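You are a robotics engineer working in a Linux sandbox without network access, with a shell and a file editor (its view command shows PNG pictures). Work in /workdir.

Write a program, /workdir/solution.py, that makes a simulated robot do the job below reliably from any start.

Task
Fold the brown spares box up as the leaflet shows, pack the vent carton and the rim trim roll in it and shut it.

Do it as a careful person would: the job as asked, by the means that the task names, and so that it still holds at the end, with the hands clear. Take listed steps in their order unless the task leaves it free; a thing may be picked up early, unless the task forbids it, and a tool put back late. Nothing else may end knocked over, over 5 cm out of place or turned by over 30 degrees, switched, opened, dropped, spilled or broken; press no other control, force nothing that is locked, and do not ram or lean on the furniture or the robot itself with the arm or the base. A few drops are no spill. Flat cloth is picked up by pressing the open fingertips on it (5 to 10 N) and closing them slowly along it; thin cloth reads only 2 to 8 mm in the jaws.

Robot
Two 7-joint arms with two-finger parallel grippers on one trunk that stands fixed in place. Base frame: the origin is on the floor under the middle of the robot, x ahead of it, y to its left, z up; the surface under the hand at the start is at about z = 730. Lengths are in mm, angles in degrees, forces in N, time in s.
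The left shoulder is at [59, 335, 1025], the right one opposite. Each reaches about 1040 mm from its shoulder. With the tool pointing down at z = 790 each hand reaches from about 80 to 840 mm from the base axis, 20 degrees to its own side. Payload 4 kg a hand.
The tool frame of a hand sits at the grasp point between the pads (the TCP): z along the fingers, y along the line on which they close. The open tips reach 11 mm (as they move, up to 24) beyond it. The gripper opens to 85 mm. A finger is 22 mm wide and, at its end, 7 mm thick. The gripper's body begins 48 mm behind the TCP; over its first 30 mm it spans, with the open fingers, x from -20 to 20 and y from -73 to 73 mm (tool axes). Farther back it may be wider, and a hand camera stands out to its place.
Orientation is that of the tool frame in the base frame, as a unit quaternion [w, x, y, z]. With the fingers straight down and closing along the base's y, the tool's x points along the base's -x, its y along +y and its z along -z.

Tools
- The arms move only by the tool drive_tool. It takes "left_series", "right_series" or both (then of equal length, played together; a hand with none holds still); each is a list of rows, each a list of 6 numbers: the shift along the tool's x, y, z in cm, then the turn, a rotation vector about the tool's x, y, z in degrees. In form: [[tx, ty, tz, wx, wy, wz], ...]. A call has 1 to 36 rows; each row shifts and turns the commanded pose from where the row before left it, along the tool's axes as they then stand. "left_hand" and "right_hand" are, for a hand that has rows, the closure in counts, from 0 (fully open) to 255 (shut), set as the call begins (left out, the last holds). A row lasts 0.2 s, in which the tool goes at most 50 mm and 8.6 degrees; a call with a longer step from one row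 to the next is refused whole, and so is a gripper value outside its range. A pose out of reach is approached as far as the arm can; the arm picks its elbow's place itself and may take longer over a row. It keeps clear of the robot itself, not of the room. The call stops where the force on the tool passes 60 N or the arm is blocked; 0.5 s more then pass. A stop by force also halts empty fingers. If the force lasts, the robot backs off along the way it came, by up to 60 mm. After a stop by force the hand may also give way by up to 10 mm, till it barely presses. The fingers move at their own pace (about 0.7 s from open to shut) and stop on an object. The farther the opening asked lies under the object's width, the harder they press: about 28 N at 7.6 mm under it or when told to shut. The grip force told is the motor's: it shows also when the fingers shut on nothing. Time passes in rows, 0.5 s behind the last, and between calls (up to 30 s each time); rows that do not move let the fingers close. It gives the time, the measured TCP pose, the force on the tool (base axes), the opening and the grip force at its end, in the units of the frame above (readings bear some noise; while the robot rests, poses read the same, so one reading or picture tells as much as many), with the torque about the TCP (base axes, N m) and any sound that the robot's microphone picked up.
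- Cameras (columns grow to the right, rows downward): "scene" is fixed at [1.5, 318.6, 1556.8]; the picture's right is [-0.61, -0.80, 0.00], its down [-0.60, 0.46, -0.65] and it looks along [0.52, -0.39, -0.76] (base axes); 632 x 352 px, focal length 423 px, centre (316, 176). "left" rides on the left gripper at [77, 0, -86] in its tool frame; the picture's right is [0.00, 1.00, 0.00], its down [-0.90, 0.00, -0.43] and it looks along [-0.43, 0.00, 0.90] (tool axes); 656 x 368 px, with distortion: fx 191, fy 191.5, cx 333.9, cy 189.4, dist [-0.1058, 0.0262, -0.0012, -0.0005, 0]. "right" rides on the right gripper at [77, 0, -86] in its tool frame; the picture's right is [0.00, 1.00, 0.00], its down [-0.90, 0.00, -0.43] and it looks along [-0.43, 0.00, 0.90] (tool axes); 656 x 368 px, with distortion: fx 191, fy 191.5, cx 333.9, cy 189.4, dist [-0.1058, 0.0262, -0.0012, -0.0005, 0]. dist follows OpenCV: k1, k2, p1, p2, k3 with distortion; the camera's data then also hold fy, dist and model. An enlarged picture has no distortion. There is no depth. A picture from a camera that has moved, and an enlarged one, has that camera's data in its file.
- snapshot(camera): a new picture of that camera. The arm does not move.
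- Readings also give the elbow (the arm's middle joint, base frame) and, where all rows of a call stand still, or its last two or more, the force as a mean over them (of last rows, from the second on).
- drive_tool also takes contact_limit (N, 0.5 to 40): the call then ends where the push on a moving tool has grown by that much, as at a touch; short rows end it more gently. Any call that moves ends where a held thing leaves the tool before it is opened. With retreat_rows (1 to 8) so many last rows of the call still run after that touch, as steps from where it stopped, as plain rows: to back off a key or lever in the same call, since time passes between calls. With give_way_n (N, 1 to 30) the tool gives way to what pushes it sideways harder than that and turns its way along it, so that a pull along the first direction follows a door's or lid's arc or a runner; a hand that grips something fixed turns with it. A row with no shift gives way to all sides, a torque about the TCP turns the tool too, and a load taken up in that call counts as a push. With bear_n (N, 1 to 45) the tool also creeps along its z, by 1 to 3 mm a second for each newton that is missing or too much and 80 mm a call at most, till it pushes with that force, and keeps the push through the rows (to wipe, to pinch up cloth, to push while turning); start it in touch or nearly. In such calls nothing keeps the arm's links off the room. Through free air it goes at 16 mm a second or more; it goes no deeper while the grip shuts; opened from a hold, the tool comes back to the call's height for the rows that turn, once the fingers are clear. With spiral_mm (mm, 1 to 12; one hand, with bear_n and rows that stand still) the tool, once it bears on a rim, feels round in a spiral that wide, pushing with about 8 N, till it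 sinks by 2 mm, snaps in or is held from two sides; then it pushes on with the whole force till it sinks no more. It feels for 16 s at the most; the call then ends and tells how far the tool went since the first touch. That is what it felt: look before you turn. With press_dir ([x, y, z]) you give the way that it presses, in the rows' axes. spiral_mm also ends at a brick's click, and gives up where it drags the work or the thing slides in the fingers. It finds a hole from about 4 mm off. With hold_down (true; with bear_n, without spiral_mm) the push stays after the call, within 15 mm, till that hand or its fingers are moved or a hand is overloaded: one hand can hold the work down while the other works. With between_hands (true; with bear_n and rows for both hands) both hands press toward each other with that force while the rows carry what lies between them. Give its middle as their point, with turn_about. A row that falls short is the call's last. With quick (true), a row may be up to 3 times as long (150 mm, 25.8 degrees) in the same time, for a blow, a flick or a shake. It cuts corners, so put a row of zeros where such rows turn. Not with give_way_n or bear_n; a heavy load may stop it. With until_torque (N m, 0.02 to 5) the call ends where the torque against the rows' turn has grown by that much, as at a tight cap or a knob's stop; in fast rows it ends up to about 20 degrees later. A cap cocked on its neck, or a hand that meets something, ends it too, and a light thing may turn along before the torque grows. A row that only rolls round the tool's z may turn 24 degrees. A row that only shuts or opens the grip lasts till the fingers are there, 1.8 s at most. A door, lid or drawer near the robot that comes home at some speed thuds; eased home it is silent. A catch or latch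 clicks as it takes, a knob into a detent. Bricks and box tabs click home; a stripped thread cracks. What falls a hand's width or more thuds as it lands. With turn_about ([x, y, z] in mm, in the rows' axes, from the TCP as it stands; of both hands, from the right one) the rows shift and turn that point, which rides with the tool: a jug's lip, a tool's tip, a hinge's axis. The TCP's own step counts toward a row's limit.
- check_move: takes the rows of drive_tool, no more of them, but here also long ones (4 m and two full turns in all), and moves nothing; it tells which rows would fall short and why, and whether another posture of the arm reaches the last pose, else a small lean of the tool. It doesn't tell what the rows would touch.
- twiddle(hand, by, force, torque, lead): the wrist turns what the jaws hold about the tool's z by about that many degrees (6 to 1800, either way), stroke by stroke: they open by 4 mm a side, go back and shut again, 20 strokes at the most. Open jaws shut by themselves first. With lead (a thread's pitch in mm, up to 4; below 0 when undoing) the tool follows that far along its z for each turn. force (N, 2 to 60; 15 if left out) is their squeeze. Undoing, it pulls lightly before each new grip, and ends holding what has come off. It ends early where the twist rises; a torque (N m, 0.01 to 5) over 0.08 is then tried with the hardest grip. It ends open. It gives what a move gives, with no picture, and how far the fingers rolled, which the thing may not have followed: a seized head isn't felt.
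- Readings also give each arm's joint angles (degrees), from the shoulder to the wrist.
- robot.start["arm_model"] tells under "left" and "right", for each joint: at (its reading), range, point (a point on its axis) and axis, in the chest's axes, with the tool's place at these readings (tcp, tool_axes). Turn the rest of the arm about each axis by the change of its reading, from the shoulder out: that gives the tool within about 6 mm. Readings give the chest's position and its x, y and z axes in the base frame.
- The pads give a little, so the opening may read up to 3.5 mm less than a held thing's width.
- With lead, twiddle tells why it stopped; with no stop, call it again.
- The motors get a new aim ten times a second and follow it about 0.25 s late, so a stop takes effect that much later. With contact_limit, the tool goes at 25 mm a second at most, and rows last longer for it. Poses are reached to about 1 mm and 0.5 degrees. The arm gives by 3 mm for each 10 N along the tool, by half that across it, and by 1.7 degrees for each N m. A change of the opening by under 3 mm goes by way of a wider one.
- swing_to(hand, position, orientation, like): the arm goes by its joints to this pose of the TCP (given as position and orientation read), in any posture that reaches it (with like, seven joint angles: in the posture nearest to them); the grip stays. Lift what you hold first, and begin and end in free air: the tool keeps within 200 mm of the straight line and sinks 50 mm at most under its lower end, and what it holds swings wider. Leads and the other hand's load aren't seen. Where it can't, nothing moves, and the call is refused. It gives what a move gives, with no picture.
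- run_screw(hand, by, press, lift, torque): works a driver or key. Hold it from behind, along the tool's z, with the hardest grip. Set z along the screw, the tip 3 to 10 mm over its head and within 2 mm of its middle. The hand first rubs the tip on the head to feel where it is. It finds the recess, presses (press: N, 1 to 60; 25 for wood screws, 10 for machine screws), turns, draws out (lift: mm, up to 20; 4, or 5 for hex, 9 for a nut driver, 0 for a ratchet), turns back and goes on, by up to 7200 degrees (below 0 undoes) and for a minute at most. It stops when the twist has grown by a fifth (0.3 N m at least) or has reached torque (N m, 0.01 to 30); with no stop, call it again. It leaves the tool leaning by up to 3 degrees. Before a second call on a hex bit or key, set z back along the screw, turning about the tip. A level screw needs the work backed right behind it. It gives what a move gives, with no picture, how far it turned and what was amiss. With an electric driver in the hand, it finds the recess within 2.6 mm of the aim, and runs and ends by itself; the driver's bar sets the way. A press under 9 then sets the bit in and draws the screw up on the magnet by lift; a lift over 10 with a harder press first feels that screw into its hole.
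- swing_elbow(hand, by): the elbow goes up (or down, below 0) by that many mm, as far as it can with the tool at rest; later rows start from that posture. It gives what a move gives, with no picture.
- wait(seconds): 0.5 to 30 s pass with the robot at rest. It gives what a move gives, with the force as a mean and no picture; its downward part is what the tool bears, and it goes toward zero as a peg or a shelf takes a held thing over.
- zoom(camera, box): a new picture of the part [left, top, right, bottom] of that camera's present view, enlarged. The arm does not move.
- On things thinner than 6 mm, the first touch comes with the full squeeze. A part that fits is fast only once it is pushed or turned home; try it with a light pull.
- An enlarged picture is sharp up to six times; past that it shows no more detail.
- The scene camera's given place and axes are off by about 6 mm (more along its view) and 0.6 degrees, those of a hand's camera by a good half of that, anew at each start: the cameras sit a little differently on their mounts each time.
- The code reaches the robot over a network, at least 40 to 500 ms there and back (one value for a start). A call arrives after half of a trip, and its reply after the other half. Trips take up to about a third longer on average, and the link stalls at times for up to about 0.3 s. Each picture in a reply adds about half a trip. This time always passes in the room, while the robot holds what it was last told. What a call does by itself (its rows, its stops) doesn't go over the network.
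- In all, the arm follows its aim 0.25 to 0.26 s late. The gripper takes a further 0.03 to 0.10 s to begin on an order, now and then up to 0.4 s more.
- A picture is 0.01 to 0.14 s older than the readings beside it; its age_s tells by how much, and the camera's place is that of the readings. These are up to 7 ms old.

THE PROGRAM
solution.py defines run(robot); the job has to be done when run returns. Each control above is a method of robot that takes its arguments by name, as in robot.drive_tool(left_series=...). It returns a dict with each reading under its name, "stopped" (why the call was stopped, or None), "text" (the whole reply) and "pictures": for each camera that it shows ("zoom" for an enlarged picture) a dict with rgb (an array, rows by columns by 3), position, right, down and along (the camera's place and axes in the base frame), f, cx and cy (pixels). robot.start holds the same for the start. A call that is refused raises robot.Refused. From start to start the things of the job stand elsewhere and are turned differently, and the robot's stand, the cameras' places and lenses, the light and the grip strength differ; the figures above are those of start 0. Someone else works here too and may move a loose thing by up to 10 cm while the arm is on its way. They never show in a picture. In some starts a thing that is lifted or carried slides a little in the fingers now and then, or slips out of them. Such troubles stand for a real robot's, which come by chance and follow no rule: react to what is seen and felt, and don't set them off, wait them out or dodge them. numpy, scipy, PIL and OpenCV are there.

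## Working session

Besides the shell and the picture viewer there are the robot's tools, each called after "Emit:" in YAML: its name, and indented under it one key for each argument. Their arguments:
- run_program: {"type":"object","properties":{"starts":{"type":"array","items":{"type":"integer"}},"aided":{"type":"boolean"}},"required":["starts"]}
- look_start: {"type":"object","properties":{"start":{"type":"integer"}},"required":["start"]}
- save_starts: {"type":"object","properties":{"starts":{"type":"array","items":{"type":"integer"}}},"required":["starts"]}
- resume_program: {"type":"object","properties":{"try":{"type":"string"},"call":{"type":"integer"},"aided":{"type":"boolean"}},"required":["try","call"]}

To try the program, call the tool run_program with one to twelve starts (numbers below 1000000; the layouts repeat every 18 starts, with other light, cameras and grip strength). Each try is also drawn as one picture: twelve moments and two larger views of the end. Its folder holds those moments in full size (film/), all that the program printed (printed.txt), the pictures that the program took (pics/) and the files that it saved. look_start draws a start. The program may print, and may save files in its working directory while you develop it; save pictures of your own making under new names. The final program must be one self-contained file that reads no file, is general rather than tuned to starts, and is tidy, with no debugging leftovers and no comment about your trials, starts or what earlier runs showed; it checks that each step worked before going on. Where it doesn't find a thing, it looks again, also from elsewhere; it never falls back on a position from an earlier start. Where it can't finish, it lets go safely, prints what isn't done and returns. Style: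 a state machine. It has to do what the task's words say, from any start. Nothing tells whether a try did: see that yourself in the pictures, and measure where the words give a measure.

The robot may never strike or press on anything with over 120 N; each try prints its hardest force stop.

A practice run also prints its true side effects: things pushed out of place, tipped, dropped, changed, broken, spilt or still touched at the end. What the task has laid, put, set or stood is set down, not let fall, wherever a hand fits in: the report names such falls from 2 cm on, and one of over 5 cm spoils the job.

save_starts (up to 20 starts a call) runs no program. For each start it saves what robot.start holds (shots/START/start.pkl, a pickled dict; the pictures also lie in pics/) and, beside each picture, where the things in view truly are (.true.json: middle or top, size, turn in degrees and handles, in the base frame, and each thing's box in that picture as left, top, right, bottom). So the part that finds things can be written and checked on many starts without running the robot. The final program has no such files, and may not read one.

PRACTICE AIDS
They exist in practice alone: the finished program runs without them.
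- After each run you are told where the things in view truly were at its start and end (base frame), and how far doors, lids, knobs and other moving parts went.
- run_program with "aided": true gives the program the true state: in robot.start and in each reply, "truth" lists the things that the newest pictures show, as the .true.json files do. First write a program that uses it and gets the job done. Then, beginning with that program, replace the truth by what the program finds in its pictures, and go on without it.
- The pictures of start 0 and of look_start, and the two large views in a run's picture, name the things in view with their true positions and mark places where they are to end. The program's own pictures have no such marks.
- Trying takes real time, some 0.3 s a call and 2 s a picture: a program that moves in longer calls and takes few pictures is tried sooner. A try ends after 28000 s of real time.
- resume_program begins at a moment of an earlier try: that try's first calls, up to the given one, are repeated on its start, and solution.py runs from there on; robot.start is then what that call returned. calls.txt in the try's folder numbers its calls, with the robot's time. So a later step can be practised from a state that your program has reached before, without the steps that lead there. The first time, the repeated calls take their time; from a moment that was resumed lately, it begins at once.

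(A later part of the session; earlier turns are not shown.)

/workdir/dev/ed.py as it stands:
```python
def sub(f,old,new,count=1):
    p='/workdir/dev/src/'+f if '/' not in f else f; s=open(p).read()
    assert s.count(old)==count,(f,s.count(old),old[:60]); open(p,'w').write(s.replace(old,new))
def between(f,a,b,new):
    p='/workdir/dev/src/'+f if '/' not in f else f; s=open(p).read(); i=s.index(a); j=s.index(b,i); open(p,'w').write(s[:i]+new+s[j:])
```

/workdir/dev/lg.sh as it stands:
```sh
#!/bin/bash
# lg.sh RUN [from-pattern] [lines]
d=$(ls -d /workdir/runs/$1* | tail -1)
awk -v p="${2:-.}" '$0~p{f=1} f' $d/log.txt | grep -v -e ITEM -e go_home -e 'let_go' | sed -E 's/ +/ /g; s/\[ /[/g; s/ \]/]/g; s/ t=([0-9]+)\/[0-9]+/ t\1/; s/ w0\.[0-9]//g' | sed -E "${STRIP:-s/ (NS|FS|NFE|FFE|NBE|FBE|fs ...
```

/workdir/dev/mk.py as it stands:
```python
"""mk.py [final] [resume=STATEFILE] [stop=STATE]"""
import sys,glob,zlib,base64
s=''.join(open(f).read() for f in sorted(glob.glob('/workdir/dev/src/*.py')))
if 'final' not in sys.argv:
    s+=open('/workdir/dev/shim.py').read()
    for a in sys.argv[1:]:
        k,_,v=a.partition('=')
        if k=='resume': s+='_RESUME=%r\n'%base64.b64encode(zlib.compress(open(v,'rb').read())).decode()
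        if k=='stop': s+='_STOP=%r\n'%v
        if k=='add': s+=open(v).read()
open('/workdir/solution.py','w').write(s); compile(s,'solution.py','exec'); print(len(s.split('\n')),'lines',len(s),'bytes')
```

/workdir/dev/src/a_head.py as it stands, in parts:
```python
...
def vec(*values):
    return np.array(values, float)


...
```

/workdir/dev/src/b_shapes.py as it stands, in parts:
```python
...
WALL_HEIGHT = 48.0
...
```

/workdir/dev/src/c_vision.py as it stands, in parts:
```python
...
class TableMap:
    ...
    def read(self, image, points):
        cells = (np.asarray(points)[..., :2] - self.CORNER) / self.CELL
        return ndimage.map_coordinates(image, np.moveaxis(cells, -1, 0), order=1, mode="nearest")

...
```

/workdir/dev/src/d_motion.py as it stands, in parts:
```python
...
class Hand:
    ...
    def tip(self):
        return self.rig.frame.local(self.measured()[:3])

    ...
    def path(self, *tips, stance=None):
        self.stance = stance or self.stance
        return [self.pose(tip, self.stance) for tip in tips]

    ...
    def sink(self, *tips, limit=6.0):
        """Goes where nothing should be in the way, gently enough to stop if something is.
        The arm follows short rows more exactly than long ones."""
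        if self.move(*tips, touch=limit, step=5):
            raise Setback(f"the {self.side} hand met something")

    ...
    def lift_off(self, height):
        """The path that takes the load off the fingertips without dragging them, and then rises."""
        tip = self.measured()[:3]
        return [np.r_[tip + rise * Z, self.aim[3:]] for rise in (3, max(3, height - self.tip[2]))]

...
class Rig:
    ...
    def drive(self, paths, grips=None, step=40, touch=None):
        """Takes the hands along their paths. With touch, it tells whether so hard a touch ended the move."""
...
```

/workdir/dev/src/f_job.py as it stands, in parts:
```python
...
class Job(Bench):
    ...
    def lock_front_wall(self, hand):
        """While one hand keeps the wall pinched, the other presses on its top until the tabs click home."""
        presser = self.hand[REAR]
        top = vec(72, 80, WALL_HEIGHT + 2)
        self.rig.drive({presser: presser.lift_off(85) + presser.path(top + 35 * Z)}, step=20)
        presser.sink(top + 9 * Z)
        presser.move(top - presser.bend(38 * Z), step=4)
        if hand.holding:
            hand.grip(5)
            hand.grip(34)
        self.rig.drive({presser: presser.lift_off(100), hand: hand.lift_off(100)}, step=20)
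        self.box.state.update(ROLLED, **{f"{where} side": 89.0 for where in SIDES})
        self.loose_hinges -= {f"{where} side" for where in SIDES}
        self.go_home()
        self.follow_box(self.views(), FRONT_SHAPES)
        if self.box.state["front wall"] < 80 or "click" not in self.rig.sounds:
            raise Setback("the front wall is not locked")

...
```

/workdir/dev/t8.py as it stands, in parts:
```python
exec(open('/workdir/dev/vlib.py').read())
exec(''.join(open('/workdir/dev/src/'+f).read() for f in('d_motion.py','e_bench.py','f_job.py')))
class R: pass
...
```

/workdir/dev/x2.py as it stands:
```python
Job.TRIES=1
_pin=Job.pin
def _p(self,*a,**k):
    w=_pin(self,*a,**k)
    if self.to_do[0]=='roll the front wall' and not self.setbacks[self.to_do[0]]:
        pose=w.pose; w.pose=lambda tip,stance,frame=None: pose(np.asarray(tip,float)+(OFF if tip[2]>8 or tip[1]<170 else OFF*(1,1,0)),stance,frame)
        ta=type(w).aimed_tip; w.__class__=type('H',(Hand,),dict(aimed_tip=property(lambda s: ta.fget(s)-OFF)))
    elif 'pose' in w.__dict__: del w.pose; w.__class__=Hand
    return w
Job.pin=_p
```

```bash
cd /workdir; dev/lg.sh 045 'raise_front' 40
```

```text
 [18] t315 raise_front_wall l [-17.8 188.6 1.1] e[2.2 7.1 0.1] F[0.2 10.1 2.2] WT=6 IW=11
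 [19] t321 raise_front_wall l [-19.3 84.6 75.8] e[0.8 -0.1 1.9] F[-1.2 1.7 2.3] FW=79 WT=19 IW=24
 [20] t324 raise_front_wall l [-19. 51.3 61.5] e[1. 0.2 3.] F[-0.2 2.2 4.3] FW=92 WT=41 IW=30
 [21] t325 pinch_front_wall l [-19.1 72.3 61.4] e[0.9 -0.8 2.9] F[-0.7 0.6 2.7] w45.3 FW=92 WT=41 IW=28
 [22] t330 pinch_front_wall l [-18.3 63.9 7.8] e[1.7 -1.1 4.3] F[-0.6 0.3 5.8] w49.0 FW=89 WT=69 IW=77
 [23] t331 pinch_front_wall l [-18.3 67. 8.] e[1.7 3.5 3.5] F[-1.6 6.7 6.2] w39.0 FW=90 WT=72 IW=83
 [24] t332 pinch_front_wall l [-18.3 69.6 8.] e[1.7 2.1 2.5] F[-0.3 4.2 1.6] w30.5 FW=90 WT=69 IW=82
 [25] t333 pinch_front_wall l [-18.4 73.4 7.8] e[1.6 1.9 1.3] F[0.4 4.1 1.] w22.3 FW=90 WT=65 IW=97
 [26] t335 pinch_front_wall l [-18.3 77.8 8.] e[1.7 2.3 1.] F[0.4 5.3 0.5] w13.9 FW=90 WT=66 IW=107
 [27] t336 pinch_front_wall l [-18.3 80. 7.9] e[1.7 4. 0.4] F[2.3 6.3 0.1] w9.2 FW=90 WT=67 IW=113
 [28] t340 lock_front_wall r [73. 80.4 83.9] e[1. 0.4 -1.1] F[-0.4 -0.3 0.2] FW=90 WT=67 IW=113
 [29] t342 lock_front_wall r [73. 80.5 57.6] e[1. 0.5 -1.4] F[0.8 0. -1.] FW=90 WT=67 IW=113
 [30] t344 lock_front_wall r [72.5 81.2 49.8] e[7.8 7.2 27.9] F[-3.4 -1.1 39.7] FW=90 WT=68 IW=112 BW=-1
 [31] t345 lock_front_wall l [-19. 76.8 7.9] e[1. 0.8 0.4] F[2.7 0.6 -4.9] w9.2 FW=90 WT=68 IW=112 BW=-1
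 [32] t348 lock_front_wall l [-19.3 76.7 8.4] e[0.7 0.7 0.9] F[-0.4 0.2 0.5] w34.8 FW=90 WT=79 IW=100 BW=-1
 [33] t350 lock_front_wall r [73.3 82.3 98.7] e[0.9 0.3 -1.3] F[-0.1 -0.4 0.2] l [-18. 77. 100.7] e[1.3 0.3 0.7] F[-0.3 -0.6 0.9] w34.3 FW=90 WT=77 IW=102
 [38] t358 LOOK q=0.95 est (459.7,-15.2,729.6) -1.2 fw=88 wt=86 iw=94 | box [460.0, -14.0, 732.0] 179.0 0 FW=90 WT=77 IW=102
!! SETBACK [38] t358 Setback the front wall is not locked
== [38] t358 give up | FW=90 WT=77 IW=102 box [460.0, -14.0, 732.0] 179.0 0 | est (459.7,-15.2,729.6) -1.2 fw=88 wt=86 iw=94
== END [40] t362 ['roll the front wall', 'fold the far wing', 'fold the near wing', 'fold the flap', 'raise the back wall', 'pack the vent carton', 'pack the rim trim roll', 'shut the lid'] 
```

```bash
cd /workdir; cat > /tmp/e.py <<'EOF'
exec(open('/workdir/dev/ed.py').read())
sub('f_job.py','''        top = vec(72, 80, WALL_HEIGHT + 2)
        self.rig.drive({presser: presser.lift_off(85) + presser.path(top + 35 * Z)}, step=20)
        presser.sink(top + 9 * Z)
''','''        top = vec(72, 75.3, WALL_HEIGHT + 2)
        self.rig.drive({presser: presser.lift_off(85) + presser.path(top + 35 * Z)}, step=20)
        if hand.holding:
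            top[1] = hand.tip[1] - 3.5
        presser.sink(top + 9 * Z)
''')
EOF
python3 /tmp/e.py; python3 dev/mk.py resume=runs/040_start4/state_145.pkl add=dev/x2.py add=<(echo "OFF=vec(0,2.5,-2.5); Job.TRIES=2")
```

```text
1536 lines 447179 bytes
```

Emit:
resume_program:
  try: "040_start4"
  call: 145
  aided: true

```text
start 4: the program ran to its end; ended at 664 s after 187 calls; force stops 0; side effects: none; picture: runs/046_start4/film.png
truly, at the start (base frame, mm): brown spares box middle [466.0, -7.0, 731.0], turned 174.0 degrees; vent carton middle [385.0, 251.0, 744.0], turned 99.0 degrees; brown spares box inside top [466.0, -9.0, 733.0], turned 174.0 degrees; rim trim roll middle [594.0, 234.0, 740.0], turned 11.0 degrees; brown spares box inner wall middle [482.0, 147.0, 731.0], turned to 0.0 degrees (shut 90.0, open 0.0); brown spares box back wall middle [456.0, -111.0, 731.0], turned to -0.0 degrees (shut 90.0, open 0.0); brown spares box wall top middle [479.0, 122.0, 731.0], turned to -0.0 degrees (shut 90.0, open 0.0); brown spares box front wall middle [477.0, 96.0, 731.0], turned to -0.0 degrees (shut 90.0, open 0.0); brown spares box lid middle [446.0, -210.0, 731.0], turned to 0.0 degrees (shut 90.0, open 0.0); brown spares box right back ear middle [337.0, -98.0, 731.0], turned to 0.0 degrees (shut 90.0, open 0.0); brown spares box left front ear middle [595.0, 87.0, 731.0], turned to -0.0 degrees (shut 90.0, open 0.0); brown spares box left back ear middle [574.0, -123.0, 731.0], turned to 0.0 degrees (shut 90.0, open 0.0); brown spares box right side middle [348.0, 5.0, 731.0], turned to 0.0 degrees (shut 90.0, open 0.0); brown spares box right lid wing middle [337.0, -201.0, 731.0], turned to 0.0 degrees (shut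 90.0, open 0.0); brown spares box left side middle [585.0, -19.0, 731.0], turned to 0.0 degrees (shut 90.0, open 0.0); brown spares box left lid wing middle [554.0, -224.0, 731.0], turned to 0.0 degrees (shut 90.0, open 0.0)
truly, at the end (base frame, mm): brown spares box middle [443.0, -56.0, 731.0], turned -180.0 degrees; vent carton middle [408.0, -56.0, 747.0], turned -1.0 degrees; brown spares box inside top [443.0, -58.0, 733.0], turned -180.0 degrees; rim trim roll middle [490.0, -57.0, 743.0], turned 12.0 degrees; brown spares box lid flap middle [443.0, -171.0, 926.0], turned to 57.7 degrees (shut 90.0, open 0.0); brown spares box lid middle [443.0, -177.0, 839.0], turned to 39.9 degrees (shut 90.0, open 0.0); brown spares box left lid wing middle [533.0, -161.0, 844.0], turned to 97.2 degrees (shut 90.0, open 0.0); brown spares box right lid wing middle [353.0, -161.0, 844.0], turned to 97.2 degrees (shut 90.0, open 0.0); brown spares box wall top middle [443.0, 23.0, 776.0], turned to 93.7 degrees (shut 90.0, open 0.0); brown spares box left back ear middle [514.0, -136.0, 754.0], turned to 86.2 degrees (shut 90.0, open 0.0); brown spares box back wall middle [443.0, -154.0, 747.0], turned to 44.4 degrees (shut 90.0, open 0.0); brown spares box front wall middle [443.0, 26.0, 754.0], turned to 89.4 degrees (shut 90.0, open 0.0); brown spares box inner wall middle [443.0, 19.0, 754.0], turned to 85.4 degrees (shut 90.0, open 0.0); brown spares box right back ear middle [372.0, -135.0, 754.0], turned to 87.3 degrees (shut 90.0, open 0.0); brown spares box left side middle [539.0, -56.0, 754.0], turned to 89.8 degrees (shut 90.0, open 0.0); brown spares box right side middle [346.0, -56.0, 754.0], turned to 89.8 degrees (shut 90.0, open 0.0)
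truly, parts that move: brown spares box inner wall turns from 90 (shut) to 0 (open) degrees: 0 at the start, 0 to 109.6 on the way, 85.4 at the end; brown spares box back wall turns from 90 (shut) to 0 (open) degrees: -0 at the start, -1.2 to 90.6 on the way, 44.4 at the end; brown spares box wall top turns from 90 (shut) to 0 (open) degrees: -0 at the start, -0 to 95.9 on the way, 93.7 at the end; brown spares box front wall turns from 90 (shut) to 0 (open) degrees: -0 at the start, -0.1 to 90.6 on the way, 89.4 at the end; brown spares box lid turns from 90 (shut) to 0 (open) degrees: 0 at the start, -0.6 to 83.9 on the way, 39.9 at the end; brown spares box right back ear turns from 90 (shut) to 0 (open) degrees: 0 at the start, 0 to 89.9 on the way, 87.3 at the end; brown spares box left front ear turns from 90 (shut) to 0 (open) degrees: -0 at the start, -0 to 89.6 on the way, 89.6 at the end; brown spares box left back ear turns from 90 (shut) to 0 (open) degrees: 0 at the start, 0 to 90.1 on the way, 86.2 at the end
The box is packed and shut.
```

```bash
cd /workdir; dev/lg.sh 046 'raise_front' 100
```

```text
 [18] t315 raise_front_wall l [-18.5 189.1 0.4] e[1.5 2.6 -0.6] F[-0.9 3.7 1.9] WT=4 IW=5
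 [19] t320 raise_front_wall l [-19.1 89.8 70.6] e[1. 0.1 1.7] F[0.6 2.2 1.6] FW=55 WT=57 IW=21
 [20] t324 raise_front_wall l [-19.5 55.2 57.] e[0.5 -0.9 3.5] F[-1.1 1. 4.8] FW=80 WT=68 IW=21
 [21] t325 pinch_front_wall l [-19.7 77.7 56.2] e[0.3 -0.4 2.7] F[0.7 0.7 3.4] w46.0 FW=82 WT=68 IW=18
 [22] t329 pinch_front_wall l [-19.1 69.1 0.6] e[0.9 -0.9 2.1] F[0.4 -1.1 3.] w46.0 FW=88 WT=96 IW=40
 [23] t330 pinch_front_wall l [-19.2 65.3 1.7] e[0.8 -3.2 2.2] F[-0.3 -5.3 2.8] w39.6 FW=88 WT=96 IW=40
 [24] t332 pinch_front_wall l [-19. 70.3 2.4] e[1. -2.2 1.9] F[0.7 -3.2 1.5] w30.7 FW=88 WT=87 IW=64
 [25] t334 pinch_front_wall l [-19. 73.4 3.2] e[1. -3.1 1.7] F[0.2 -2.7 1.2] w23.7 FW=89 WT=91 IW=70
 [26] t336 pinch_front_wall l [-19.1 76.8 4.] e[0.9 -3.7 2.] F[1.5 -4.7 0.5] w16.6 FW=89 WT=75 IW=96
 [27] t337 pinch_front_wall l [-19.1 80.4 4.] e[0.9 -0.6 1.5] F[0.8 -2.6 0.9] w9.1 FW=90 WT=70 IW=110
 [28] t340 lock_front_wall r [72.4 75.8 85.3] e[0.4 0.5 0.3] F[0.2 0.4 -0.2] FW=90 WT=72 IW=108
 [29] t342 lock_front_wall r [72.1 78.9 58.3] e[0.1 1.3 -0.7] F[-0.6 0.1 -0.3] FW=90 WT=73 IW=108
 [30] t345 lock_front_wall r [70.3 74.2 40.4] e[5.6 2.5 18.4] F[-2.4 -5.2 27.3] FW=90 WT=76 IW=104 BW=-1
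 TEXT heard: click, click
 [31] t346 lock_front_wall l [-18.8 82.2 3.7] e[1.2 1.2 1.2] F[1.3 2.7 -0.6] w9.4 FW=90 WT=82 IW=99 BW=-1
 [32] t348 lock_front_wall l [-19.6 81. 3.5] e[0.4 0. 1.] F[0.1 0.1 0.1] w34.7 FW=90 WT=95 IW=85 BW=-1 LID=-1
 [33] t351 lock_front_wall r [70.1 75. 99.2] e[-0.3 0.9 -0.8] F[-0.2 -1.3 -0.5] l [-17.9 82. 100.3] e[1.7 0.9 0.3] F[0.1 0.5 -0.7] w34.7 FW=89 WT=94 IW=85
 [38] t359 LOOK q=0.95 est (462.1,-8.6,729.6) -0.6 fw=89 wt=86 iw=94 | box [462.0, -7.0, 732.0] 179.0 0 FW=89 WT=94 IW=85
== [38] t359 fold the far wing | FW=89 WT=94 IW=85 box [462.0, -7.0, 732.0] 179.0 0 | est (462.1,-8.6,729.6) -0.6 fw=89 wt=86 iw=94
 [42] t362 LOOK q=0.95 est (462.1,-8.6,729.6) -0.6 fw=89 wt=86 iw=94 | box [462.0, -7.0, 732.0] 179.0 0 
 [43] t366 pin l [-60.8 -202.5 68.8] e[1.2 -0. -1.7] F[-0.4 -0.8 0.5] r [20. -435.7 210.8] e[0. -0.7 0.8] F[0.3 1.2 -0.3] FW=89? WT=94 IW=85
 [44] t370 pin l [-61.9 -203.4 9.7] e[0.1 -0.9 0.2] F[0.3 -0.4 0.] FW=89? WT=94 IW=85
 [45] t372 pin l [-61.2 -203.4 3.6] e[-0. -11.7 30.5] F[-9.3 5.9 45.2] FW=89? WT=94 IW=85 NW=1
 [46] t372 LOOK q=0.92 est (459.0,-7.6,729.6) -0.1 fw=89 wt=86 iw=94 | box [462.0, -7.0, 732.0] 179.0 0 
 [47] t375 set_against_edge r [147.4 -235.8 69.2] e[0.9 -0.8 -0.8] F[0.1 0.2 -0.5] FW=89? WT=94 IW=85 NW=1
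 [48] t378 set_against_edge r [145.6 -235. 5.6] e[-0.9 -0. -0.4] F[-0.5 -0.4 -0.1] FW=89? WT=94 IW=85 NW=1
 [49] t380 set_against_edge r [140.7 -235.3 0.7] e[13.2 -0.8 7.3] F[17.1 0.5 4.7] FW=89? WT=94 IW=85 NW=1
 [50] t382 fold_panel r [135.1 -236. 19.9] e[13.4 -1.3 7.3] F[19.6 -0.3 3.3] FW=89? WT=94 IW=85 NW=1 FWg=32
 [51] t383 fold_panel r [148.5 -235. 1.3] e[-1. -0. 0.3] F[-0.7 -0.1 -0.8] FW=89? WT=94 IW=85 NW=1 FWg=10
 [52] t386 fold_panel r [81.1 -235.4 21.2] e[1.5 -0.4 2.8] F[3.5 1.8 2.7] FW=89? WT=94 IW=85 NW=1 FWg=142
 [53] t388 fold_panel r [73. -235.8 7.5] e[1.3 -0.6 3.] F[2.8 0.1 2.1] FW=89? WT=94 IW=85 NW=1 FWg=172
 [55] t395 fold_panel r [131.2 -235.5 75.] e[1.7 -0.5 -0.] F[0.9 -0.4 -0.1] FW=89? WT=94 IW=85 NW=1 FWg=99
 [56] t398 inspect r [19.9 -437.9 211.] e[0.7 -1.7 1.] F[0.2 0. -1.] FW=89 WT=94 IW=85 NW=1 FWg=99
 [57] t398 LOOK q=0.93 est (459.5,-8.1,729.6) -0.3 fw=89 wt=86 iw=94 fw=100 | box [463.0, -8.0, 732.0] 179.0 0 FW=89 WT=94 IW=85 NW=1 FWg=99
 [58] t400 unpin l [-59.8 -205.2 90.7] e[-0.1 -1.1 0.7] F[-0.2 0.4 0.] FW=89 WT=94 IW=85 NW=1 FWg=99
== [58] t400 fold the near wing | FW=89 WT=94 IW=85 NW=1 FWg=99 box [463.0, -8.0, 732.0] 179.0 0 | est (459.5,-8.1,729.6) -0.3 fw=89 wt=86 iw=94 fw=100
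 [63] t406 LOOK q=0.94 est (462.8,-9.6,729.6) -0.9 fw=89 wt=86 iw=94 fw=99 | box [463.0, -8.0, 732.0] 179.0 0 
 [64] t410 pin l [61.6 -202.2 71.7] e[-0.4 0.3 1.2] F[0.1 -0.1 -0.6] r [19.2 -434.6 211.] e[-0.8 0.4 1.] F[0.3 0.8 0.] FW=89? WT=94 IW=85 NW=1 FWg=99
 [65] t413 pin l [62.3 -203.4 9.5] e[0.3 -0.9 -0.] F[-0.9 0.7 0.] FW=89? WT=94 IW=85 NW=1 FWg=99
 [66] t415 pin l [62.3 -202.8 3.5] e[14.1 -6.1 32.4] F[4.9 3. 35.5] FW=89? WT=94 IW=85 NW=1 FWg=99
 [67] t415 LOOK q=0.96 est (462.1,-8.2,729.6) -0.9 fw=89 wt=86 iw=94 fw=100 | box [463.0, -8.0, 732.0] 179.0 0 
 [68] t419 set_against_edge r [-146.4 -234.9 68.1] e[0.1 0.1 -1.9] F[0.4 -0.7 0.7] FW=89? WT=94 IW=85 NW=1 FWg=99
 [69] t422 set_against_edge r [-145. -234.5 6.4] e[1.5 0.5 0.3] F[-0.1 0.2 -0.1] FW=89? WT=94 IW=85 NW=1 FWg=99
 [70] t425 set_against_edge r [-138.9 -234.2 0.4] e[-9.1 -0.9 0.3] F[-14.2 -0.3 5.4] FW=89? WT=94 IW=85 NW=1 FWg=99
 [71] t426 fold_panel r [-134.3 -234.9 17.7] e[-9.6 -1.2 -1.6] F[-16.3 -1. 0.7] FW=89? WT=94 IW=85 NW=28 FWg=99
 [72] t428 fold_panel r [-150.3 -235. 1.2] e[-0.8 0. 0.] F[0.5 -0.7 -0.1] FW=89? WT=94 IW=85 NW=8 FWg=99
 [73] t431 fold_panel r [-80.9 -233.9 19.9] e[-0.1 0.9 -0.2] F[-2.1 0.4 4.3] FW=89? WT=94 IW=85 NW=142 FWg=99
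 [74] t432 fold_panel r [-72.6 -234.4 7.2] e[0.7 0.6 0.8] F[-2.8 -1.3 6.2] FW=89? WT=94 IW=85 NW=172 FWg=99
 [76] t438 fold_panel r [-127.6 -235.4 75.8] e[1.9 -0.4 0.8] F[-0.9 0.4 0.] FW=89? WT=94 IW=85 NW=99 FWg=99
 [77] t441 inspect r [23.2 -435.3 209.1] e[1.9 1. -0.9] F[-0.3 0.3 -0.4] FW=89? WT=94 IW=85 NW=99 FWg=99
 [78] t441 LOOK q=0.97 est (461.4,-8.5,729.6) -0.6 fw=89 wt=86 iw=94 fw=101 nw=97 | box [462.0, -8.0, 732.0] 179.0 0 FW=89? WT=94 IW=85 NW=99 FWg=99
 [79] t444 unpin l [62.9 -205.5 89.7] e[-0.1 -1. -0.3] F[0.2 0.3 0.4] FW=89? WT=94 IW=85 NW=99 FWg=99
== [79] t444 fold the flap | FW=89? WT=94 IW=85 NW=99 FWg=99 box [462.0, -8.0, 732.0] 179.0 0 | est (461.4,-8.5,729.6) -0.6 fw=89 wt=86 iw=94 fw=101 nw=97
 [84] t450 LOOK q=0.94 est (462.2,-9.5,729.6) -0.8 fw=89 wt=86 iw=94 fw=100 nw=98 | box [462.0, -8.0, 732.0] 179.0 0 
 [85] t454 pin l [1.3 -156.2 70.7] e[1.3 1.3 0.2] F[-0.2 1.1 0.] r [20.3 -390.8 210.5] e[0.3 -0.8 0.5] F[-0.5 0.1 0.5] FW=89 WT=94 IW=85 NW=99 FWg=99
 [86] t458 pin l [0.9 -157.9 9.6] e[0.9 -0.4 0.1] F[0.3 -0.2 0.3] FW=89 WT=94 IW=85 NW=99 FWg=99
 [87] t460 pin l [2.1 -158.3 3.7] e[10.5 -3.7 29.6] F[0.6 9.2 40.9] FW=89 WT=94 IW=85 NW=99 FWg=99
 [88] t460 LOOK q=0.95 est (459.8,-9.6,729.6) -0.3 fw=89 wt=86 iw=94 fw=100 nw=98 | box [462.0, -9.0, 732.0] 179.0 0 
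 [90] t469 fold_flap r [18.8 -390. 210.7] e[-0.7 -0. 0.7] F[0.1 -0.1 -0.7] FW=89 WT=94 IW=85 NW=99 FWg=99
 [91] t471 set_against_edge r [-0. -333.7 69.2] e[-0. 0.8 -0.8] F[0.2 0.2 0.3] FW=89 WT=94 IW=85 NW=99 FWg=99
 [92] t474 set_against_edge r [0.3 -334.6 7.4] e[0.3 -0.1 1.4] F[-0.3 -0.9 -0.5] FW=89 WT=94 IW=85 NW=99 FWg=99
 [93] t476 set_against_edge r [-1.2 -327.3 0.5] e[0. -9.6 2.5] F[-0.6 -15.1 5.4] FW=89 WT=94 IW=85 NW=99 FWg=99
 [94] t478 fold_panel r [-1.4 -321.8 20.1] e[0.2 -9.5 2.8] F[1.7 -16.5 4.8] FW=89 WT=94 IW=85 NW=99 FWg=99 FL=33
 [95] t479 fold_panel r [-0.7 -337.5 1.1] e[-0.7 0. 0.1] F[0.4 -1.1 -0.4] FW=89 WT=94 IW=85 NW=99 FWg=99 FL=11
 [96] t482 fold_panel r [-0. -290.9 31.4] e[0.1 -2.6 1.5] F[0.5 -2.9 1.4] FW=89 WT=94 IW=85 NW=99 FWg=99 FL=92
 [97] t483 fold_panel r [-0.2 -288.3 31.4] e[-0.1 -3.1 -0.2] F[-0.3 -3.8 -1.7] FW=89 WT=94 IW=85 NW=99 FWg=99 FL=96
 [98] t484 fold_panel r [0. -285.9 31.5] e[0.1 -3. 0.1] F[-0.7 -3.4 -1.4] FW=89 WT=94 IW=85 NW=99 FWg=99 FL=101
 [99] t486 fold_panel r [1.1 -316.4 75.3] e[1.1 1.1 0.3] F[0.2 0.2 0.9] FW=89 WT=94 IW=85 NW=99 FWg=99 FL=51
 [100] t487 inspect r [19.5 -389.8 210.2] e[0. 0.2 0.2] F[0.5 -0.7 0.1] FW=89 WT=94 IW=85 NW=99 FWg=99 FL=51
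 [101] t487 LOOK q=0.99 est (458.5,-11.0,729.6) -0.2 fw=89 wt=86 iw=94 f=50 fw=99 nw=101 | box [462.0, -10.0, 732.0] 179.0 0 FW=89 WT=94 IW=85 NW=99 FWg=99 FL=51
 [102] t491 unpin l [3.9 -158.5 88.9] e[-0.3 -1.2 -1.1] F[-0.7 -0.9 0.] FW=89 WT=94 IW=85 NW=99 FWg=99 FL=51
== [102] t491 raise the back wall | FW=89 WT=94 IW=85 NW=99 FWg=99 FL=51 box [462.0, -10.0, 732.0] 179.0 0 | est (458.5,-11.0,729.6) -0.2 fw=89 wt=86 iw=94 f=50 fw=99 nw=101
 [108] t503 LOOK q=0.94 est (462.2,-11.1,729.6) -0.8 fw=89 wt=86 iw=94 f=53 fw=100 nw=100 | box [462.0, -10.0, 732.0] 179.0 0 
 [109] t505 pin l [-0.4 -17.8 72.1] e[-0.4 -0.3 1.6] F[-0.6 1.3 0.3] r [19.6 -250.3 210.2] e[-0.4 -0.3 0.2] F[0.3 0.8 0.6] FW=89 WT=94 IW=85 NW=99 FWg=99? FL=51
 [110] t509 pin l [0.1 -18.6 8.7] e[0.1 -1.1 -0.8] F[-0.5 -0. -0.4] FW=89 WT=94 IW=85 NW=99 FWg=99 FL=51?
 [111] t510 pin l [0.3 -18.6 3.7] e[5. -4.8 17.9] F[0.1 1.7 33.8] FW=89 WT=94 IW=85 NW=99 FWg=99 FL=51?
 [112] t510 LOOK q=0.96 est (462.0,-10.9,729.6) -0.7 fw=89 wt=86 iw=94 f=52 fw=100 nw=100 | box [462.0, -10.0, 731.0] 179.0 0 
 [113] t512 raise_back_wall r [-0.4 -287.9 81.] e[-0.4 2.1 1.] F[-0.3 -0.5 0.1] w50.8 FW=89 WT=94 IW=85 NW=99? FWg=99 FL=51
 [114] t516 raise_back_wall r [-0.3 -288.5 14.4] e[-0.3 -0.5 0.4] F[0.3 -0.6 -0.8] w50.8 FW=89 WT=94 IW=85 NW=99? FWg=99 FL=51
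 [115] t517 raise_back_wall r [0.8 -278.6 17.9] e[0.8 0.4 1.9] F[-0.2 0.7 3.3] w3.2 FW=89 WT=94 IW=85 NW=99? FWg=99 FL=89
 [116] t522 raise_back_wall r [0.6 -47. 209.9] e[0.6 -1.4 1.2] F[6.4 0.5 2.4] w2.8 FW=89 WT=94 IW=85 BW=90 LID=9 NW=99? FWg=99 FL=32
 [118] t530 raise_back_wall r [-1.1 -206.1 165.6] e[-1.1 1. 1.1] F[-1.3 1.5 -1.4] w3.1 FW=89 WT=94 IW=85 BW=47 LID=2 NW=99? FWg=99 FL=60
 [119] t531 raise_back_wall r [-0.1 -207.6 165.1] e[-0.1 -0.5 0.5] F[0.7 -1. 0.1] w40.8 FW=89 WT=94 IW=85 BW=42 NW=99? FWg=99 FL=51
 [120] t532 raise_back_wall r [-0.2 -190.3 213.5] e[-0.2 -0.3 2.] F[0.7 0. 0.3] w40.8 FW=89 WT=94 IW=85 BW=42 NW=99? FWg=99 FL=51
 [121] t534 raise_back_wall r [19.3 -291.3 240.] e[-0.7 -1.3 -0.] F[0. -0.4 0.] w40.8 FW=89 WT=94 IW=85 BW=42 NW=99? FWg=99 FL=51
 [122] t534 LOOK q=0.92 est (461.4,-12.0,729.6) -0.9 fw=89 wt=86 iw=94 bw=43 f=50 fw=102 nw=100 | box [462.0, -10.0, 731.0] 179.0 0 FW=89 WT=94 IW=85 BW=42 NW=99? FWg=99 FL=51
 [123] t537 unpin l [3. -18.8 90.1] e[2.6 -0.6 0.1] F[0.3 0.5 -0.4] FW=89 WT=94 IW=85 BW=42 NW=99? FWg=99 FL=51
== [123] t537 pack the vent carton | FW=89 WT=94 IW=85 BW=42 NW=99? FWg=99 FL=51 box [461.0, -10.0, 731.0] 179.0 0 | est (461.4,-12.0,729.6) -0.9 fw=89 wt=86 iw=94 bw=43 f=50 fw=102 nw=100
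 [128] t542 LOOK q=0.94 est (461.4,-11.5,729.6) -0.9 fw=89 wt=86 iw=94 bw=43 l=-2 f=53 fw=101 nw=100 | box [461.0, -10.0, 731.0] 179.0 0 
 [129] t544 pick_up r [461.2 -302.2 260.4] e[1.2 -2.2 0.4] F[0.3 0. 0.1] FW=89 WT=94 IW=85 BW=42? NW=99 FWg=99 FL=51
 [130] t548 pick_up l [382.9 252.9 224.4] e[-0.2 0.7 -0.1] F[-0.4 -0.5 -0.3] w84.8 FW=89 WT=94 IW=85 BW=42 NW=99 FWg=99 FL=51
 [132] t551 pick_up l [383.3 251.5 57.5] e[-0.3 -0.7 -0.] F[-0.6 0. 0.5] w84.8 FW=89 WT=94 IW=85 BW=42 NW=99 FWg=99 FL=51
 [134] t552 pick_up l [383.8 251.7 34.2] e[0. -0.8 -0.3] F[0.3 0.3 0.] w84.8 FW=89 WT=94 IW=85 BW=42 NW=99 FWg=99 FL=51
 [135] t555 pick_up l [385. 252.7 2.] e[1.3 0.2 -0.] F[0.1 0.5 0.1] w84.8 FW=89 WT=94 IW=85 BW=42 NW=99 FWg=99 FL=51
 [136] t557 pick_up l [384.9 252.8 2.8] e[1.1 0.3 0.8] F[-0.1 0.4 0.2] w47.6 FW=89 WT=94 IW=85 BW=42 NW=99 FWg=99 FL=51
 [137] t558 pick_up l [384.2 253. 61.4] e[0.5 0.5 -0.1] F[1.2 -0.7 -1.4] w47.6 FW=89 WT=94 IW=85 BW=42 NW=99 FWg=99 FL=51
 [138] t562 put_down l [428.9 -9.8 62.8] e[1.5 0.7 1.3] F[0.1 0.6 -1.1] w47.6 FW=89 WT=94 IW=85 BW=42 NW=99 FWg=99? FL=51
 TEXT stopped in row 2 (left hand): the force on the tool changed by as much as was asked; the commanded pose now lies on the row's line, as far along as the tool got
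 [139] t566 put_down l [428. -9.7 6.1] e[0. 0. 0.] F[-0.6 0.2 0.3] w47.6 FW=89 WT=94 IW=85 BW=42 NW=99 FWg=99? FL=51
 [140] t567 put_down l [428. -9.6 5.] e[0. 0.1 -1.1] F[0.7 0.6 0.4] w62.3 FW=89 WT=94 IW=85 BW=42 NW=99 FWg=99? FL=51
```

```bash
cd /workdir; dev/lg.sh 046 'shut the lid' 80; ls runs/046_start4; cat dev/lg.sh
```

```text
== [161] t598 shut the lid | FW=89 WT=94 IW=86 BW=41 NW=99 FWg=99 FL=51 box [462.0, -10.0, 731.0] 179.0 0 | est (461.4,-11.5,729.6) -0.9 fw=89 wt=86 iw=94 bw=44 l=-2 f=53 fw=101 nw=100
 [166] t602 LOOK q=0.93 est (461.6,-11.7,729.6) -1.0 fw=89 wt=86 iw=94 bw=43 l=-2 f=54 fw=101 nw=100 | box [462.0, -10.0, 731.0] 179.0 0 
 [168] t612 shut_lid l [-18.1 77.6 95.3] e[-0.1 1.1 -1.2] F[0.5 -0.7 0.1] r [9.9 -289.3 241.6] e[-0.1 0.7 1.6] F[-0.1 -0.2 0.6] FW=89 WT=94 IW=86 BW=41 NW=99? FWg=99 FL=51
 [169] t615 shut_lid l [-18.2 76.9 65.] e[-0.2 0.4 0.5] F[-0.3 0.7 0.5] FW=89 WT=94 IW=86 BW=41 NW=99? FWg=99 FL=51
 [170] t616 shut_lid l [-17.5 77.2 58.7] e[-2.4 -1.4 18.5] F[0.6 0.2 31.5] FW=90 WT=94 IW=85 BW=41 NW=99? FWg=99 FL=51
 [171] t618 shut_lid r [9.4 -288.9 121.5] e[-0.6 1.1 1.5] F[-0.6 -0.1 -0.7] FW=90 WT=94 IW=85 BW=41? NW=99 FWg=99 FL=51
 [172] t624 shut_lid r [10.3 1.9 144.2] e[0.3 0.1 1.4] F[-0.2 -1.4 0.3] FW=91 WT=94 IW=85 BW=91 LID=44 NW=99 FWg=99 FL=51
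 [173] t626 shut_lid r [10.3 22.7 119.4] e[0.3 0.3 2.2] F[-0.1 -0.5 -0.1] FW=90 WT=94 IW=85 BW=91 LID=58 NW=99 FWg=99 FL=51
 [174] t629 shut_lid r [18.4 80.2 122.9] e[0.4 0.1 1.8] F[-0.3 0.4 1.] FW=90 WT=94 IW=85 BW=90 LID=57 NW=99 FWg=99 FL=53
 [175] t636 shut_lid r [19.6 79.5 52.1] e[0.6 4.6 2.1] F[0.5 7.5 1.6] FW=90 WT=94 IW=85 BW=86 LID=84 NW=97 FWg=97 FL=100
 [176] t639 shut_lid r [21. 84.8 96.9] e[1.4 -0.7 -0.2] F[-0.3 0.2 -0.4] FW=90 WT=94 IW=85 BW=86 LID=79 NW=97 FWg=97 FL=85
 [177] t641 shut_lid l [-16.4 140.4 76.4] e[1.1 0.7 0.2] F[0.2 0.2 -1.4] FW=89 WT=94 IW=85 BW=83 LID=68 NW=97 FWg=97 FL=70
 [178] t643 shut_lid r [1.5 45. 94.4] e[1.5 0. -0.6] F[-0.3 1. 0.2] FW=89 WT=94 IW=85 BW=84 LID=69 NW=97 FWg=97 FL=70
 [179] t646 shut_lid r [1.6 44.6 48.4] e[1.6 -0.4 3.4] F[-2. -0.2 6.2] FW=89 WT=94 IW=85 BW=47 LID=43 NW=97 FWg=97 FL=70?
 [180] t648 shut_lid r [2.1 43.8 119.1] e[2.1 -1.2 -0.9] F[0.1 -0.5 -0.4] FW=89 WT=94 IW=85 BW=47 LID=43 NW=97 FWg=97 FL=59
 [181] t651 shut_lid l [-17.9 178.8 196.7] e[-0.4 -0.9 0.5] F[-0.2 0.3 0.6] r [21. -170.3 229.2] e[1. -0.3 -0.8] F[-0.8 -1.2 0.6] FW=89 WT=94 IW=85 BW=44 LID=40 NW=97 FWg=97 FL=58
 [187] t663 LOOK q=0.52 est (443.6,-57.0,729.6) 0.3 fw=89 wt=86 iw=94 bw=90 l=92 f=87 fw=101 nw=100 | box [443.0, -56.0, 731.0] -180.0 0 
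== END [187] t663 [] FW=89 WT=94 IW=85 BW=44 LID=40 NW=97 FWg=97 FL=58 box [443.0, -56.0, 731.0] -180.0 0 | est (443.6,-57.0,729.6) 0.3 fw=89 wt=86 iw=94 bw=90 l=92 f=87 fw=101 nw=100
calls.txt
film
film.png
log.txt
pics
printed.txt
solution.py
state_102.pkl
state_123.pkl
state_142.pkl
state_161.pkl
state_3.pkl
state_38.pkl
state_58.pkl
state_79.pkl
#!/bin/bash
# lg.sh RUN [from-pattern] [lines]
d=$(ls -d /workdir/runs/$1* | tail -1)
awk -v p="${2:-.}" '$0~p{f=1} f' $d/log.txt | grep -v -e ITEM -e go_home -e 'let_go' | sed -E 's/ +/ /g; s/\[ /[/g; s/ \]/]/g; s/ t=([0-9]+)\/[0-9]+/ t\1/; s/ w0\.[0-9]//g' | sed -E "${STRIP:-s/ (NS|FS|NFE|FFE|NBE|FBE|fs|ns|ffe|fbe|nfe|nbe)=-?[0-9]+\??//g}" | cut -c1-${W:-190} | head -${3:-80}
```

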